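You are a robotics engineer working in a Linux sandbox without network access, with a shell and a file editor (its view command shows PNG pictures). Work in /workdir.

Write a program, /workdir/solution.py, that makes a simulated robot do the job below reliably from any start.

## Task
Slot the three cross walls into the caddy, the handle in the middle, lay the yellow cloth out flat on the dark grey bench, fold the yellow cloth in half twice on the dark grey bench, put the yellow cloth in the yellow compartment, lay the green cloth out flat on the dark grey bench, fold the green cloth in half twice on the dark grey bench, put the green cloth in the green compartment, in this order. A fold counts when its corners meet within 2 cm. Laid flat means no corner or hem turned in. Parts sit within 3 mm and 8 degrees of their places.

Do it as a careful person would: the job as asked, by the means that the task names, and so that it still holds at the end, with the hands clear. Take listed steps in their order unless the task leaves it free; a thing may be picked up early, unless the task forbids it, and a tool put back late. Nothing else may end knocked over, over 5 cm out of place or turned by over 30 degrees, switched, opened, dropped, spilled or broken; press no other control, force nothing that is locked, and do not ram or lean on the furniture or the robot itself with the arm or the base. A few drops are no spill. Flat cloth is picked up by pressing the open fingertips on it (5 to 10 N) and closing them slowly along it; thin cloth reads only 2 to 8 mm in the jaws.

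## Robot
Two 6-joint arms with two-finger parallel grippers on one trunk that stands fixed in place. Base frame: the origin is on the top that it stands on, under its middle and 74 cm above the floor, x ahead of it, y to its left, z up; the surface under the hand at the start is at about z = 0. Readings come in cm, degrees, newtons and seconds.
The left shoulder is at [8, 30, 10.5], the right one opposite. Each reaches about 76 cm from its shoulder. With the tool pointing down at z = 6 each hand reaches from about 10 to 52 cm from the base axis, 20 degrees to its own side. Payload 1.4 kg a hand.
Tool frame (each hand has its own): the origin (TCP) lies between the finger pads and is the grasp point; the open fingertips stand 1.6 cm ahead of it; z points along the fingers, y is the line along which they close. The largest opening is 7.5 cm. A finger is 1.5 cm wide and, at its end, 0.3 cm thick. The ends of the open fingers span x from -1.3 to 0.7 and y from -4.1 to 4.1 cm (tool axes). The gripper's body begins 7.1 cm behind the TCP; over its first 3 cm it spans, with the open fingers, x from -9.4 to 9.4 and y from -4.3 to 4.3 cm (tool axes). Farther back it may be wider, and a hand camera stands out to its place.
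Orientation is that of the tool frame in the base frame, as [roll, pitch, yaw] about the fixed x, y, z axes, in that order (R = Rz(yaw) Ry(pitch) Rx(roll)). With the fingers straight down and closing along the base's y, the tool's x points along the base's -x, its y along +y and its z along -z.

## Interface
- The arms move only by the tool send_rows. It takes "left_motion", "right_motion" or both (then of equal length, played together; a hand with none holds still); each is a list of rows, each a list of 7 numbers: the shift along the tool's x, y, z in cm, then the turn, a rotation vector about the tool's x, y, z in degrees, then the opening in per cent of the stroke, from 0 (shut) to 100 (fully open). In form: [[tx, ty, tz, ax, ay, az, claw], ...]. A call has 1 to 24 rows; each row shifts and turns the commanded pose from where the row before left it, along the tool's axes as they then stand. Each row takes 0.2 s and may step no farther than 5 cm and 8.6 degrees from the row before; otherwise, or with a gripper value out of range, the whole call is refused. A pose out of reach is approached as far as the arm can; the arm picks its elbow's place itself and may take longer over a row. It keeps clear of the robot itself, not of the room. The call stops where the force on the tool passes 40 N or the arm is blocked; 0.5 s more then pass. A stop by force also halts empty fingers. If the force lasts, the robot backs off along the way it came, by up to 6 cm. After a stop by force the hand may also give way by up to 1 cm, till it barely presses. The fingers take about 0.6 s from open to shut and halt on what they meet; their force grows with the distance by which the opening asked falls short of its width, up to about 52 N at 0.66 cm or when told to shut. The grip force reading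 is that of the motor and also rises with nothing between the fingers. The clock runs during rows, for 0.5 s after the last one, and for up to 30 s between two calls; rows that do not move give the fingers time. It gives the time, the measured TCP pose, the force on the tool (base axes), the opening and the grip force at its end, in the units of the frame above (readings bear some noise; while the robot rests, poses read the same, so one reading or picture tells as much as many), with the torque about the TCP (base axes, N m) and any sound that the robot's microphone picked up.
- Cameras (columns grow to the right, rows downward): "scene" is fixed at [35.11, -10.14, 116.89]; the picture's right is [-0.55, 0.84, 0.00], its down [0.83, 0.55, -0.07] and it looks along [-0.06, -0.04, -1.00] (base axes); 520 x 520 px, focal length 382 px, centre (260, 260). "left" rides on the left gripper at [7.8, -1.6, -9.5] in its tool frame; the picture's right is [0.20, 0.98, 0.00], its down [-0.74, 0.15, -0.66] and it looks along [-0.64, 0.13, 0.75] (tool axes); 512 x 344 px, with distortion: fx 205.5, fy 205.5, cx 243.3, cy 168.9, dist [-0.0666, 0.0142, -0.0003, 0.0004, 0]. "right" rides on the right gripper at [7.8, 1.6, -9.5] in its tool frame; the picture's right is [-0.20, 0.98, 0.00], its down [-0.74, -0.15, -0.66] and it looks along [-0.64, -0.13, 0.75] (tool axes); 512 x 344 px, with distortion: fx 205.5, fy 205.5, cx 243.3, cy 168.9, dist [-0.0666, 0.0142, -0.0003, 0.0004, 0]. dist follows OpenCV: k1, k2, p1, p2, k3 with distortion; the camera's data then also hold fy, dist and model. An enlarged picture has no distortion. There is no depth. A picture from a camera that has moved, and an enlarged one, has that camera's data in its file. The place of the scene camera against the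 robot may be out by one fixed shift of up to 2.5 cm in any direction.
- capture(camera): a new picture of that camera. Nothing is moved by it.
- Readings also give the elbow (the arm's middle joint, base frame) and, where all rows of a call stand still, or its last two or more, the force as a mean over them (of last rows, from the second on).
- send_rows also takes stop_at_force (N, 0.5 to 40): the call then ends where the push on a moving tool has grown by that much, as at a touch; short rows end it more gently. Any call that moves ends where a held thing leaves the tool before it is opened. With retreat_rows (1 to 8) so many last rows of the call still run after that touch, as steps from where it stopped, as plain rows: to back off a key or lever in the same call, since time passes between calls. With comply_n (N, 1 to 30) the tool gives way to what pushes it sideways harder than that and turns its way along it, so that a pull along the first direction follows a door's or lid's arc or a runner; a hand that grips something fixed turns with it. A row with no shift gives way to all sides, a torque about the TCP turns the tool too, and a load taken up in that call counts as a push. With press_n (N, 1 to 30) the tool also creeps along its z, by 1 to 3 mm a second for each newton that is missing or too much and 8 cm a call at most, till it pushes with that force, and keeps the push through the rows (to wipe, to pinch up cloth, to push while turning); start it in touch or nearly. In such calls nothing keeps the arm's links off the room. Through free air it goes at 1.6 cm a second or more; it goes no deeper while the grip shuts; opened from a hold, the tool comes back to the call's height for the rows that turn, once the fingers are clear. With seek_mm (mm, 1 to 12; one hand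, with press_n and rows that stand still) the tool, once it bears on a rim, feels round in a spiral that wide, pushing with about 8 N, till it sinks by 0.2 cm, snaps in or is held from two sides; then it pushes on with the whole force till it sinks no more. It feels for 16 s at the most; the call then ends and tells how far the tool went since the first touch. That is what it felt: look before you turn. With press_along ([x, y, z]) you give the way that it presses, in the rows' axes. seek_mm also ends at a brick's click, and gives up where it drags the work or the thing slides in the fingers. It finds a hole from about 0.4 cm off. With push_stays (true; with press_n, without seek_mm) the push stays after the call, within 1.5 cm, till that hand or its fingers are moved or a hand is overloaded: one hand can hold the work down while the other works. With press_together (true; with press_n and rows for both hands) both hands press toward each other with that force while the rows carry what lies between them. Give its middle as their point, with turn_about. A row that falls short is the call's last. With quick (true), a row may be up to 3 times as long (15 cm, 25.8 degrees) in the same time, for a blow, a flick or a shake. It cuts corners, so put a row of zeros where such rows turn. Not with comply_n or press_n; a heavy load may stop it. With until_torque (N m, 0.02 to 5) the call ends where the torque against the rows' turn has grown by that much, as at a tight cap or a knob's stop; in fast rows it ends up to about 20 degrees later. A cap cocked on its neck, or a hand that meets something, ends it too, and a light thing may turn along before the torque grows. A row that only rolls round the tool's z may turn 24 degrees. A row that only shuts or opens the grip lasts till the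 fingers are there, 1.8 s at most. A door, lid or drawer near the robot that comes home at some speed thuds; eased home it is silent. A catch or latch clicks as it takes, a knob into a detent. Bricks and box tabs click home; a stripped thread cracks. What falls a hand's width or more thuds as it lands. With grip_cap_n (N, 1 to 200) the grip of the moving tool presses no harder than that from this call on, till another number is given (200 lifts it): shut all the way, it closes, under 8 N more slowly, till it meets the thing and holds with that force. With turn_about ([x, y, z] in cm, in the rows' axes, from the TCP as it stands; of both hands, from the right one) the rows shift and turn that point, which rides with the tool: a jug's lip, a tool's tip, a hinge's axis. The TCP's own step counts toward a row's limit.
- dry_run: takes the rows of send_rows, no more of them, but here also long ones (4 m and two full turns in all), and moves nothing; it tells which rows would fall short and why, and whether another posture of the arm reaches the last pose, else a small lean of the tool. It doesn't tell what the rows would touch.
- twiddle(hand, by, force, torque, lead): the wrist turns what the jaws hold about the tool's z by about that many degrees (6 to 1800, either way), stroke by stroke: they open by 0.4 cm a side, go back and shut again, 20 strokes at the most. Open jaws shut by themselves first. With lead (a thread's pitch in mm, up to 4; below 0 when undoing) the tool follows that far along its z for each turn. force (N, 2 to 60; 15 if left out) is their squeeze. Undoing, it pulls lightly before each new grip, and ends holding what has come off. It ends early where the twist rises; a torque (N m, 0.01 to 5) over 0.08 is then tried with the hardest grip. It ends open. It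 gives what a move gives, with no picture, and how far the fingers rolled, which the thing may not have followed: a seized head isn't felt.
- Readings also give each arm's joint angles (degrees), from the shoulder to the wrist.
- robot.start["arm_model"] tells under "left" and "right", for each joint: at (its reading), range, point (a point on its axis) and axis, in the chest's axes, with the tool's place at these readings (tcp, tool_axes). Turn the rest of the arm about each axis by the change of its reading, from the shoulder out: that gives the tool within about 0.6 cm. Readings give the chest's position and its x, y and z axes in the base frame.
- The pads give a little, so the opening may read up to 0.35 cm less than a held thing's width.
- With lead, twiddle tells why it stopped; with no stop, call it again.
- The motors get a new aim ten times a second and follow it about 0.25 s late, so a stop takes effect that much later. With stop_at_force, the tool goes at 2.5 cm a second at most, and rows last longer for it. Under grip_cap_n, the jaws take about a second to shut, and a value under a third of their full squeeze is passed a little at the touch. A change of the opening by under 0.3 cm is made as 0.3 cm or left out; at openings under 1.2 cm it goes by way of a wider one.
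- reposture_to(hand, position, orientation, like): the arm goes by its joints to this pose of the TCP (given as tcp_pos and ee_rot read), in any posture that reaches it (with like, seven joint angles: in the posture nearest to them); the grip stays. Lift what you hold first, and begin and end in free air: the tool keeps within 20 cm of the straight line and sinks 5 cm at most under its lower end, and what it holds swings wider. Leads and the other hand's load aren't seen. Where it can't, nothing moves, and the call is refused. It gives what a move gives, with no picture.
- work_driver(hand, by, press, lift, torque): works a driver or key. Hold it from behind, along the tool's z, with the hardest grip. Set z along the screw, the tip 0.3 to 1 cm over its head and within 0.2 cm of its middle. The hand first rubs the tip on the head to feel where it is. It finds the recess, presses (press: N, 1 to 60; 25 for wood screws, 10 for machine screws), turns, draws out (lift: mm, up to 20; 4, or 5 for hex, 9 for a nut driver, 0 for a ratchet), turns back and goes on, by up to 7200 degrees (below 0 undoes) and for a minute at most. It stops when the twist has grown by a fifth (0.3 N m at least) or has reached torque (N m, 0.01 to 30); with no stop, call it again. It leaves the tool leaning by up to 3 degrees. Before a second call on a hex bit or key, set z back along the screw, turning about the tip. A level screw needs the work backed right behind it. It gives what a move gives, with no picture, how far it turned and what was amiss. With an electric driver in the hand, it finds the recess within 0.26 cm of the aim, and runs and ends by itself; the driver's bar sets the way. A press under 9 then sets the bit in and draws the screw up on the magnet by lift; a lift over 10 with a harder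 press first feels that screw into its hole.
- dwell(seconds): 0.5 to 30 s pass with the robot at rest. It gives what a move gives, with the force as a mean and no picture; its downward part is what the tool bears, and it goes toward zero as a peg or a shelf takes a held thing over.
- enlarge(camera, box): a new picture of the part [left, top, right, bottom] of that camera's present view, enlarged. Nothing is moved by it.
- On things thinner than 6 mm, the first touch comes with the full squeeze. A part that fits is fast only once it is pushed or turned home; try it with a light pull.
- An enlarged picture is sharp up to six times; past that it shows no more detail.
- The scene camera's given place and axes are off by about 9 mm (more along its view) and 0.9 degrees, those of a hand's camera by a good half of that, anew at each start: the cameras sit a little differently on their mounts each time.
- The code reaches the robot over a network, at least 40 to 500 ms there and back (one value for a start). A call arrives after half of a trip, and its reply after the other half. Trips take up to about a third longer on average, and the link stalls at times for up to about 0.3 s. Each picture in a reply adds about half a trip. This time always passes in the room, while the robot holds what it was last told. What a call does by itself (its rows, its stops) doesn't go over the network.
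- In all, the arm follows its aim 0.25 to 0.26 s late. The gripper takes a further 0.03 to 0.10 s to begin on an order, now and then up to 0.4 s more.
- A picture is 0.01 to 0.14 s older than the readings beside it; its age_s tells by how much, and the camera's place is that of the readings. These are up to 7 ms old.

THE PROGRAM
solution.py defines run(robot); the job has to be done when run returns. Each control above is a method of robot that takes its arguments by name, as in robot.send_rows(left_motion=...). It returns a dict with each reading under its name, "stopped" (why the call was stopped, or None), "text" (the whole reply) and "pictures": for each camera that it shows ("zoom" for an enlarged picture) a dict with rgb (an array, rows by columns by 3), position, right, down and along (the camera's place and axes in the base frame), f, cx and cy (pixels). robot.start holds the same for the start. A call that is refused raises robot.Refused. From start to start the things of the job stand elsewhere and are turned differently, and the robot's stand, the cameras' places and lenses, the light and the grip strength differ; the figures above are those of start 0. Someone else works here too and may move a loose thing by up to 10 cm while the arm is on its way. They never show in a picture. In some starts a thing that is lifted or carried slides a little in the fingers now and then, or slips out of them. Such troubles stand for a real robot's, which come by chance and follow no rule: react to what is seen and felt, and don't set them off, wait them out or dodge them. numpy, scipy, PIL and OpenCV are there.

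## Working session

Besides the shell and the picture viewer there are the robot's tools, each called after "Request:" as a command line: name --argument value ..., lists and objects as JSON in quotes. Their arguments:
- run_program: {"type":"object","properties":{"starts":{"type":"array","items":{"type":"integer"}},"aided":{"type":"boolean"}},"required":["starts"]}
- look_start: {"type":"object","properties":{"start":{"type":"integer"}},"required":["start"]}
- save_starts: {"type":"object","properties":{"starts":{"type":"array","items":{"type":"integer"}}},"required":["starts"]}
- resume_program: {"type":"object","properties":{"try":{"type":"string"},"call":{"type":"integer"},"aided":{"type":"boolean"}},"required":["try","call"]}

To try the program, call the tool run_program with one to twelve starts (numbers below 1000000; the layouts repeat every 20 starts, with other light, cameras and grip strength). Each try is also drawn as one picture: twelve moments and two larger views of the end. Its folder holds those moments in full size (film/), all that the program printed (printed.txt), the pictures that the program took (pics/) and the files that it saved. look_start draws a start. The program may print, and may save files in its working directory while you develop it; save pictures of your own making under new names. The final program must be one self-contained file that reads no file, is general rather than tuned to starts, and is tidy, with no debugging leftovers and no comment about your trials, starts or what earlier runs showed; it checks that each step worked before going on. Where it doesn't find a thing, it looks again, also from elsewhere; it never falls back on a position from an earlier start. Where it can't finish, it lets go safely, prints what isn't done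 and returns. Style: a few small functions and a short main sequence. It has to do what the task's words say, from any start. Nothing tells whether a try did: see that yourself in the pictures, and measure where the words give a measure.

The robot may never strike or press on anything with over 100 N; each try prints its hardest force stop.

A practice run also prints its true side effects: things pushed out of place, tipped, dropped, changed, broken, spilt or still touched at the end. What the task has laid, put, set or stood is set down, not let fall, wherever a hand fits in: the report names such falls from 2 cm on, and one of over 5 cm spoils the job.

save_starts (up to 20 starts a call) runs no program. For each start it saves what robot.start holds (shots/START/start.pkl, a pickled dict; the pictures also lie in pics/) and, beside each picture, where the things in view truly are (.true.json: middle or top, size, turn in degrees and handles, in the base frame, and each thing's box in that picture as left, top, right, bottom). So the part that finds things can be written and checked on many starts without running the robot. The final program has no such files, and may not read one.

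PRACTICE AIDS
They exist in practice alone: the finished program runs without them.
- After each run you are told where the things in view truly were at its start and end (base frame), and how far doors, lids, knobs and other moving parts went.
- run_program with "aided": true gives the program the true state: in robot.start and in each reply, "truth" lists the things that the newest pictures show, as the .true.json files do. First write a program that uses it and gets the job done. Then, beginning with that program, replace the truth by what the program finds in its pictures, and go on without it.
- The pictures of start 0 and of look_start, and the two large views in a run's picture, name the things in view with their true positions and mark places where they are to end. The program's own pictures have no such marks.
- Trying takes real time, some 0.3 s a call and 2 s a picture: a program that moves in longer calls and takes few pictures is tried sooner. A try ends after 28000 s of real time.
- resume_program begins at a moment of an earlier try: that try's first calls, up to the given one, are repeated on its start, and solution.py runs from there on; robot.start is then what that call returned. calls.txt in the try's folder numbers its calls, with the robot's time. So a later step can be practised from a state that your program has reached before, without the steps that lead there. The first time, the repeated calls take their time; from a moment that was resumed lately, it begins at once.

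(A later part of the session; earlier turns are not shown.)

View /workdir/v/m.png

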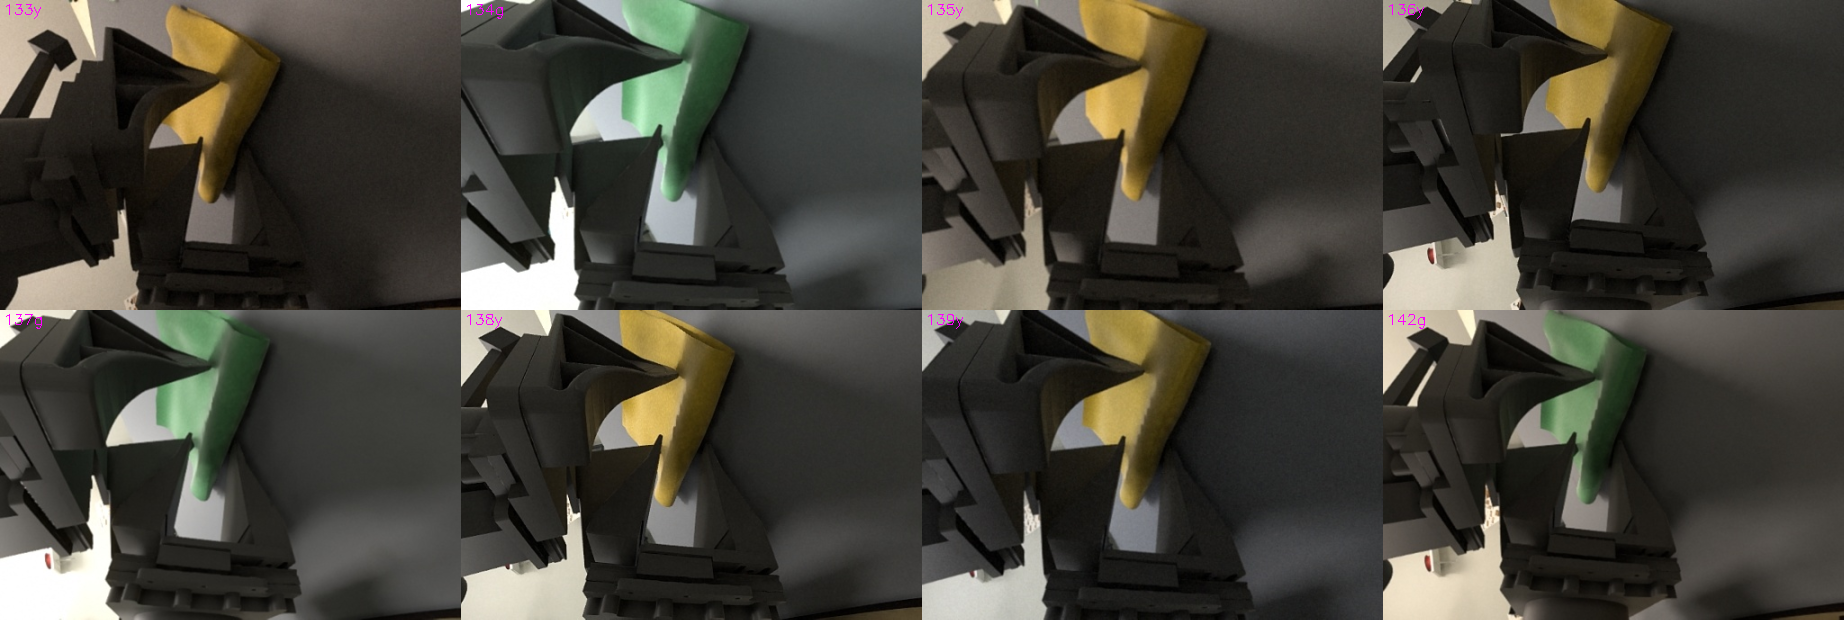

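```bash
cd /workdir; ls; wc -l src/*; cat src/a_head.py src/b_arm.py src/c_view.py
```

```text
__pycache__
an.py
an10.py
an11.py
an12.py
an13.py
an14.py
an15.py
an16.py
an17.py
an2.py
an3.py
an4.py
an5.py
an6.py
an7.py
an8.py
an9.py
calfit.pkl
dev.py
e1.py
e10.py
e11.py
e12.py
e13.py
e14.py
e15.py
e16.py
e17.py
e18.py
e19.py
e2.py
e20.py
e21.py
e22.py
e23.py
e24.py
e25.py
e26.py
e27.py
e28.py
e29.py
e3.py
e30.py
e31.py
e32.py
e33.py
e34.py
e35.py
e36.py
e37.py
e38.py
e39.py
e4.py
e40.py
e41.py
e5.py
e6.py
e7.py
e8.py
e9.py
ed.py
geo.py
kin.py
last.sh
lg.sh
lib.py
lib0.py
mk.sh
mock.py
mockc.py
mockr.py
mont.py
old
ov.sh
pics
pics.py
pk.py
runs
sh.sh
shots
solution.py
src
start0
t1.py
t10.py
t11.py
t12.py
t13.py
t14.py
t15.py
t16.py
t17.py
t18.py
t19.py
t2.py
t20.py
t21.py
t22.py
t23.py
t24.py
t25.py
t26.py
t27.py
t28.py
t29.py
t3.py
t30.py
t4.py
t5.py
t6.py
t7.py
t8.py
t9.py
v
x_lib.py
x_ridge.py
   98 src/a_head.py
  216 src/b_arm.py
   99 src/c_view.py
  231 src/d_fit.py
   67 src/e_calibrate.py
  111 src/f_cell.py
  257 src/g_walls.py
  508 src/h_cloth.py
  110 src/z_dev.py
 1697 total
"""Slot the cross walls into the caddy, then fold both cloths twice and put each in its compartment.

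Lengths are in cm and angles in degrees, in the robot's base frame.
"""
import contextlib
import copy
import itertools

import cv2
import numpy as np
from scipy import ndimage, optimize
from scipy.spatial.transform import Rotation

X, Y, UP = np.eye(3)


class Trouble(Exception):
    """A step that cannot be done or did not work."""


class Stopped(Trouble):
    """A move that the robot cut short."""


class Lost(Trouble):
    """A thing that is not where it was thought to be."""


class Slipped(Stopped):
    """A held thing left the fingers."""


def unit(v):
    return np.asarray(v, float) / max(np.linalg.norm(v), 1e-9)


def heading(deg):
    return np.array([np.cos(np.radians(deg)), np.sin(np.radians(deg)), 0.])


def bearing(v):
    return np.degrees(np.arctan2(v[1], v[0]))


def wrap(deg, period=360):
    return (deg + period / 2) % period - period / 2


def at(p, z=0.):
    return np.array([p[0], p[1], z], float)


def dist(p, q):
    return float(np.hypot(p[0] - q[0], p[1] - q[1]))


def turn(vector):
    return Rotation.from_rotvec(vector, degrees=True).as_matrix()


def turn_of(matrix):
    return Rotation.from_matrix(matrix).as_rotvec(degrees=True)


def tool(yaw, lean=0.):
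    """Tool axes with the fingers leaning by `lean` toward `yaw`, the camera behind them."""
    c, s = np.cos(np.radians(lean)), np.sin(np.radians(lean))
    ahead = heading(yaw)
    return np.column_stack([-c * ahead - s * UP, np.cross(UP, ahead), s * ahead - c * UP])


ORIGIN = np.zeros(3), np.eye(3)


def carried(pose, start, end):
    """Where a pose (point, axes) gets to when it rides along from pose `start` to pose `end`."""
    twist = end[1] @ start[1].T
    return end[0] + twist @ (pose[0] - start[0]), twist @ pose[1]


def raised(pose, by):
    return pose[0] + by * UP, pose[1]


class Placed:
    """Something with an `origin` and `axes`."""

    @property
    def pose(self):
        return self.origin, self.axes

    def placed(self, origin, axes):
        other = copy.copy(self)
        other.origin, other.axes = np.array(origin, float), axes
        return other

    def carried(self, start, end):
        return self.placed(*carried(self.pose, start, end))


# ---------------------------------------------------------------- arms

LINKS = np.array([26.4, 25.22, 7.4])
SHOULDER, HAND, HAND_OFFSET, TIP, STROKE, ELBOW_BEND = 2., 16.63, 4.4, 1.6, 7.5, 13.77
JOINT_LOW = np.array([-145, -88, ELBOW_BEND, -88, -88, -118])
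JOINT_HIGH = np.array([145, 118, 175, 88, 88, 118])
GIVE = np.array([.41, .41, .41, 3.3, 3.3, 3.3])  # degrees that a joint yields to 1 N cm per degree
SAG = np.array([[0, 0, 0], [.13, .08, .03], [0, .06, .02], [0, 0, .25], [0, 0, 0], [0, 0, 0]])


def link_angles(q):
    return np.radians([q[1], q[1] + q[2] - ELBOW_BEND, q[1] + q[2] + q[3]])


def forward(base, q):
    """The fingertip point and tool axes at these joint angles."""
    angles = link_angles(q)
    wrist = base + (SHOULDER + LINKS @ np.sin(angles)) * heading(q[0]) + LINKS @ np.cos(angles) * UP
    axes = turn(q[0] * UP) @ Rotation.from_euler('YXZ', [q[1] + q[2] + q[3], -q[4], q[5]], degrees=True).as_matrix()
    return wrist + axes @ [HAND_OFFSET, 0, HAND + TIP], axes


def inverse(base, tip, axes):
    """The joint angles for a pose; a point too far away gives a straight elbow."""
    upper, fore, link = LINKS
    z, wrist = axes[:, 2], tip - axes @ [HAND_OFFSET, 0, HAND + TIP] - base
    out = unit(at(wrist))
    pitch = np.arctan2(z @ out, z[2]) % (2 * np.pi)
    a, b = wrist @ out - SHOULDER - link * np.sin(pitch), wrist[2] - link * np.cos(pitch)
    elbow = np.arccos(np.clip((a * a + b * b - upper ** 2 - fore ** 2) / (2 * upper * fore), -1, 1))
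    shoulder = np.arctan2(a, b) - np.arctan2(fore * np.sin(elbow), upper + fore * np.cos(elbow))
    x = np.cos(pitch) * out - np.sin(pitch) * UP
    q = np.degrees([np.arctan2(out[1], out[0]), shoulder, elbow, pitch - shoulder - elbow,
                    np.arcsin(z[1] * out[0] - z[0] * out[1]), np.arctan2(-axes[:, 1] @ x, axes[:, 0] @ x)])
    return q + [0, 0, ELBOW_BEND, -ELBOW_BEND, 0, 0]


def trailing(q, side):
    """How far each joint stays behind its command: by its load, and by its friction in the way it turns."""
    reach = LINKS @ np.sin(link_angles(q))
    return (np.array([.12 * side, -.13 - .006 * reach, -.04, 0, .007 * q[4], .14 * side]),
            np.array([.33, .1 + .029 * reach, .92, .95, .95, .82]))


class Arm:
    """One arm. A pose is (fingertip point, tool axes) as it truly is, once `error` has been measured."""

    def __init__(self, robot, name):
        self.robot, self.name, self.reply = robot, name, robot.start
        self.side = 1 if name == 'left' else -1
        self.base = np.array([6., 30. * self.side, 10.5])
        self.error = np.zeros(15)  # joint offsets, shift of the base, shift and turn of the camera
        self.opening, self.push = self.width, 0.  # push: the force with which it is to bear down
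        self.eye = View(robot.start['pictures'][name]).carried(self.reading, ORIGIN)
        self.anchor()

    def read(self, what):
        return np.array(self.reply[f'{self.name}_{what}'])

    @property
    def width(self):
        return float(self.read('gripper_width'))

    @property
    def reading(self):
        axes = Rotation.from_euler('xyz', self.read('ee_rot'), degrees=True).as_matrix()
        return self.read('tcp_pos') + TIP * axes[:, 2], axes

    @property
    def pose(self):
        return self.true(self.reading)

    def true(self, reading):
        q = inverse(self.base, *reading)
        return forward(self.base + self.error[6:9], q + self.error[:6] + SAG @ np.sin(link_angles(q)))

    def joints(self, tip, axes):
        """What the joints read at a true pose."""
        q = inverse(self.base + self.error[6:9], tip, axes)
        return q - self.error[:6] - SAG @ np.sin(link_angles(q))

    def margin(self, tip, axes):
        """Degrees left to the nearest joint limit."""
        q = self.joints(tip, axes)
        return min((q - JOINT_LOW).min(), (JOINT_HIGH - q).min(), q[2] - ELBOW_BEND - 10)

    def anchor(self):
        """Make the commanded pose a known one: the present pose."""
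        tip, axes = self.command = self.reading
        self.aim, self.lead, self.push = self.pose, np.zeros(6), 0.
        try:
            self.reply = self.robot.reposture_to(
                hand=self.name, position=(tip - TIP * axes[:, 2]).tolist(),
                orientation=Rotation.from_matrix(axes).as_euler('xyz', degrees=True).tolist())
        except self.robot.Refused:
            pass

    def attitude(self, tip, axes):
        """The tool's lean outward, lean sideways and roll, as seen from the arm's base."""
        local = turn([0, -180, 0]) @ turn(-bearing(tip - self.base) * UP) @ axes
        return Rotation.from_matrix(local).as_euler('YXZ', degrees=True) * [-1, 1, 1]

    def reaching(self, tip, attitude):
        """The pose with this attitude, leant farther out and rolled back where the joints need it."""
        out, side, roll = attitude
        while out < 80:
            axes = turn(bearing(tip - self.base) * UP) @ Rotation.from_euler(
                'YXZ', [180 - out, side, roll], degrees=True).as_matrix()
            q = self.joints(tip, axes)
            if abs(q[5]) > JOINT_HIGH[5] - 2 and abs(roll) > 1:
                roll -= np.sign(roll)
            elif q[3] > JOINT_HIGH[3] - 2 or q[2] < ELBOW_BEND + 12:
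                out += .5
            elif self.margin(tip, axes) > 1.9:
                return tip, axes
            else:
                break
        raise Trouble(f'the {self.name} hand cannot reach {tip.round(1)}')

    def between(self, start, end, count):
        """Poses and openings along the straight line between two stops."""
        a, b = self.attitude(*start[:2]), self.attitude(*end[:2])
        return [(*self.reaching(start[0] + t * (end[0] - start[0]), a + t * (b - a)), start[2] + t * (end[2] - start[2]))
                for t in np.arange(1, count + 1) / count]

    def row(self, q):
        """The row that takes the commanded pose to these joint readings."""
        (p, a), (r, b) = self.command, forward(self.base, np.clip(q, JOINT_LOW + .5, JOINT_HIGH - .5))
        self.command = r, b
        shift = a.T @ (r - TIP * b[:, 2] - p + TIP * a[:, 2])
        return [*shift.round(5).tolist(), *turn_of(a.T @ b).round(5).tolist(), float(np.clip(100 * self.opening / STROKE, 0, 100))]

    def rows(self, poses):
        """Rows through the poses; each joint is led by its dead band in the way it turns."""
        rows, last = [], self.joints(*self.aim)
        for tip, axes, self.opening in poses:
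            q = self.joints(tip, axes)
            load, band = trailing(q, self.side)
            self.lead = self.lead + np.clip(np.clip(self.lead + 8 * (q - last), -band, band) - self.lead, -1, 1)
            rise = np.array([forward(self.base, q + step)[0][2] - forward(self.base, q - step)[0][2] for step in np.eye(6) / 2])
            rows.append(self.row(q + load + self.lead - self.push * GIVE * rise))
            last, self.aim = q, (tip, axes)
        return rows

    def move(self, *stops, **how):
        drive({self: stops}, **how)

    def route(self, tip, axes, height, opening=None):
        """Stops that lead up to `height`, round the arm's base and down to the pose."""
        start = self.aim[0]
        ends = np.array([[dist(p, self.base), bearing(p - self.base), *self.attitude(p, a)]
                         for p, a in (self.aim, (tip, axes))])
        stops = [(at(start, max(start[2], height)),)]
        for t in np.linspace(0, 1, max(4, int(np.ptp(ends[:, 1]) / 20)))[1:]:
            radius, angle, *attitude = ends[0] + t * (ends[1] - ends[0])
            z = max(height, start[2] + t * (tip[2] - start[2]))
            stops.append((*self.reaching(at(self.base + radius * heading(angle), z), attitude), opening))
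        return stops + [(tip, axes)]


def send(rows, grip_cap_n=200, **options):
    """Play rows for one arm or both; a stop leaves the commanded pose unknown, so it is set anew."""
    arms = list(rows)
    for i in range(0, len(rows[arms[0]]), 24):
        reply = arms[0].robot.send_rows(**{a.name + '_motion': rows[a][i:i + 24] for a in arms}, grip_cap_n=grip_cap_n, **options)
        for arm in arms:
            arm.reply = reply
        if reply['stopped'] or 'out of reach' in reply['text']:
            arrived = not reply['stopped'] and all(len(rows[a]) <= i + 24 and np.linalg.norm(a.pose[0] - a.aim[0]) < 1.5 for a in arms)
            for arm in arms:
                arm.opening = rows[arm][-1 if arrived else i][6] * STROKE / 100
                arm.anchor()
            if arrived:
                return
            why = str(reply['stopped'] or 'a pose was out of reach')
            raise (Slipped if 'left the tool' in why else Stopped)(why)


def drive(plans, step=3.4, spin=6., grip=2.5, **options):
    """Move arms together through stops (tip, axes, opening); None keeps what was before."""
    paths = {arm: [(*arm.aim, arm.opening)] for arm in plans}
    for stops in itertools.zip_longest(*plans.values(), fillvalue=()):
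        ends = {arm: tuple(old if new is None else new for old, new in zip(paths[arm][-1], (*stop, None, None, None)))
                for arm, stop in zip(plans, stops)}
        count = 1
        while True:
            legs = {arm: arm.between(paths[arm][-1], ends[arm], count) for arm in plans}
            need = max(max(np.linalg.norm(b[0] - a[0]) / step, np.linalg.norm(turn_of(a[1].T @ b[1])) / spin,
                           abs(b[2] - a[2]) / grip)
                       for arm in plans for a, b in zip(paths[arm][-1:] + legs[arm], legs[arm]))
            if need <= 1.001 or count > 150:
                break
            count = int(np.ceil(count * need - .001))
        for arm in plans:
            paths[arm] += legs[arm]
    send({arm: arm.rows(paths[arm][1:]) for arm in plans}, **options)


def settle(*arms, within=.15, tries=3):
    """Work the arms, in free air, up to the poses they were aimed at."""
    for _ in range(tries):
        rows = {}
        for arm in arms:
            off, twist = arm.aim[0] - arm.pose[0], turn_of(arm.aim[1] @ arm.pose[1].T)
            if np.linalg.norm(off) < within and np.linalg.norm(twist) < 4 * within:
                continue
            goal, now, start = arm.joints(*arm.aim), arm.joints(*arm.pose), inverse(arm.base, *arm.command)
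            load, band = trailing(goal, arm.side)
            lag, way = start - now - load, np.sign(goal - now)
            arm.lead = np.where(abs(goal - now) > .12, way * np.clip(way * lag, band, 2.2 * band), .5 * lag)
            rows[arm] = [arm.row(start + t * (goal + load + arm.lead - start)) for t in (.5, 1, 1)]
        if not rows:
            return
        send(rows)


# ---------------------------------------------------------------- cameras


class View(Placed):
    """A picture and its camera."""

    def __init__(self, picture):
        self.rgb = np.ascontiguousarray(picture['rgb'], np.uint8)
        self.origin = np.array(picture['position'], float)
        self.axes = Rotation.from_matrix(np.column_stack([picture[k] for k in ('right', 'down', 'along')])).as_matrix()
        self.focal = np.array([picture['f'], picture.get('fy', picture['f'])], float)
        self.centre = np.array([picture['cx'], picture['cy']], float) - .5
        self.lens = np.array(picture.get('dist', np.zeros(5)), float)
        self.size = np.array(self.rgb.shape[1::-1])

    def bend(self, q):
        """Lens distortion of normalised picture points."""
        k1, k2, p1, p2, k3 = self.lens
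        x, y = q[..., 0], q[..., 1]
        r = np.minimum(x * x + y * y, 4)
        return np.stack([x * k + 2 * p1 * x * y + p2 * (r + 2 * x * x), y * k + p1 * (r + 2 * y * y) + 2 * p2 * x * y], -1)

    def pixels(self, points):
        local = (np.asarray(points) - self.origin) @ self.axes
        return self.centre + self.focal * self.bend(local[..., :2] / np.maximum(local[..., 2:], 1e-3))

    def rays(self, pixels):
        goal = q = (np.asarray(pixels) - self.centre) / self.focal
        for _ in range(12):
            q = q + goal - self.bend(q)
        return np.concatenate([q, np.ones_like(q[..., :1])], -1) @ self.axes.T

    def ground(self, pixels, z=0.):
        rays = self.rays(pixels)
        return self.origin + rays * (z - self.origin[2]) / rays[..., 2:]

    def holds(self, pixels, border=1):
        return ((pixels >= border) & (pixels <= self.size - 1 - border)).all(-1)

    def sample(self, points, image=None):
        """The colours (or the values of `image`) seen at a two-dimensional array of points."""
        pixels = np.clip(self.pixels(points), -9, 9999).astype(np.float32)
        return cv2.remap(self.rgb if image is None else image, pixels[..., 0], pixels[..., 1], cv2.INTER_LINEAR)


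def true_eye(arm):
    """The hand's camera as it truly sits on the tool."""
    return arm.eye.carried(ORIGIN, (arm.error[9:12], turn(arm.error[12:])))


def reading_of(arm, view):
    """What the arm read when its camera took this picture."""
    return carried(ORIGIN, arm.eye.pose, view.pose)


def mounted(arm, view):
    """A hand camera's picture, with the camera where it truly was."""
    return view.placed(*true_eye(arm).carried(ORIGIN, arm.true(reading_of(arm, view))).pose)


def capture(robot, camera):
    return View(robot.capture(camera=camera)['pictures'][camera])


def enlarge(robot, camera, view, points):
    """A new picture of the part of `view` that holds the points."""
    pixels = view.pixels(points).reshape(-1, 2)
    half = np.clip((np.ptp(pixels, axis=0) / view.size).max() / 2, 1 / 12, 1 / 2) * view.size
    middle = np.clip((pixels.min(0) + pixels.max(0)) / 2, half, view.size - half)
    box = [int(round(v)) for v in (*(middle - half), *(middle + half))]
    return View(robot.enlarge(camera=camera, box=box)['pictures']['zoom'])


def look(arm, points=None):
    """A new picture from the hand, enlarged round the points."""
    if points is None:
        return mounted(arm, capture(arm.robot, arm.name))
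    eye = true_eye(arm).carried(ORIGIN, arm.pose)
    return enlarge(arm.robot, arm.name, eye, points).carried(arm.eye.carried(ORIGIN, arm.reading).pose, eye.pose)


def viewpoint(arm, points, merit, leans=(10, 25, 40), clear=0.):
    """A pose on the arm's own side from which its camera shows the points, along a line of sight of high `merit`."""
    middle, found = points.mean(0), []
    for radius, angle, height in itertools.product(range(20, 51, 5), range(-110, 111, 10), (11, 18)):
        tip = at(arm.base + radius * heading(angle), height)
        if tip[1] * arm.side < 11 or dist(tip, (0, 0)) < 22 or min(dist(tip, p) for p in points) < clear:
            continue
        for lean, skew in itertools.product(leans, (-50, -25, 0, 25, 50)):
            pose = tip, tool(bearing(middle - tip) + skew, lean)
            view = arm.eye.carried(ORIGIN, pose)
            pixels, way = view.pixels(points), middle - view.origin
            shown = view.holds(pixels, 10) & (pixels[:, 1] < np.clip(abs(pixels[:, 0] - view.centre[0]) + 90, 125, 230))
            if dist(view.origin, arm.base) > 13:
                found.append((shown.mean() + merit(unit(way)) - np.linalg.norm(way) / 100, len(found), pose))
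    return next(pose for _, _, pose in sorted(found, reverse=True) if arm.margin(*pose) > 6)
```

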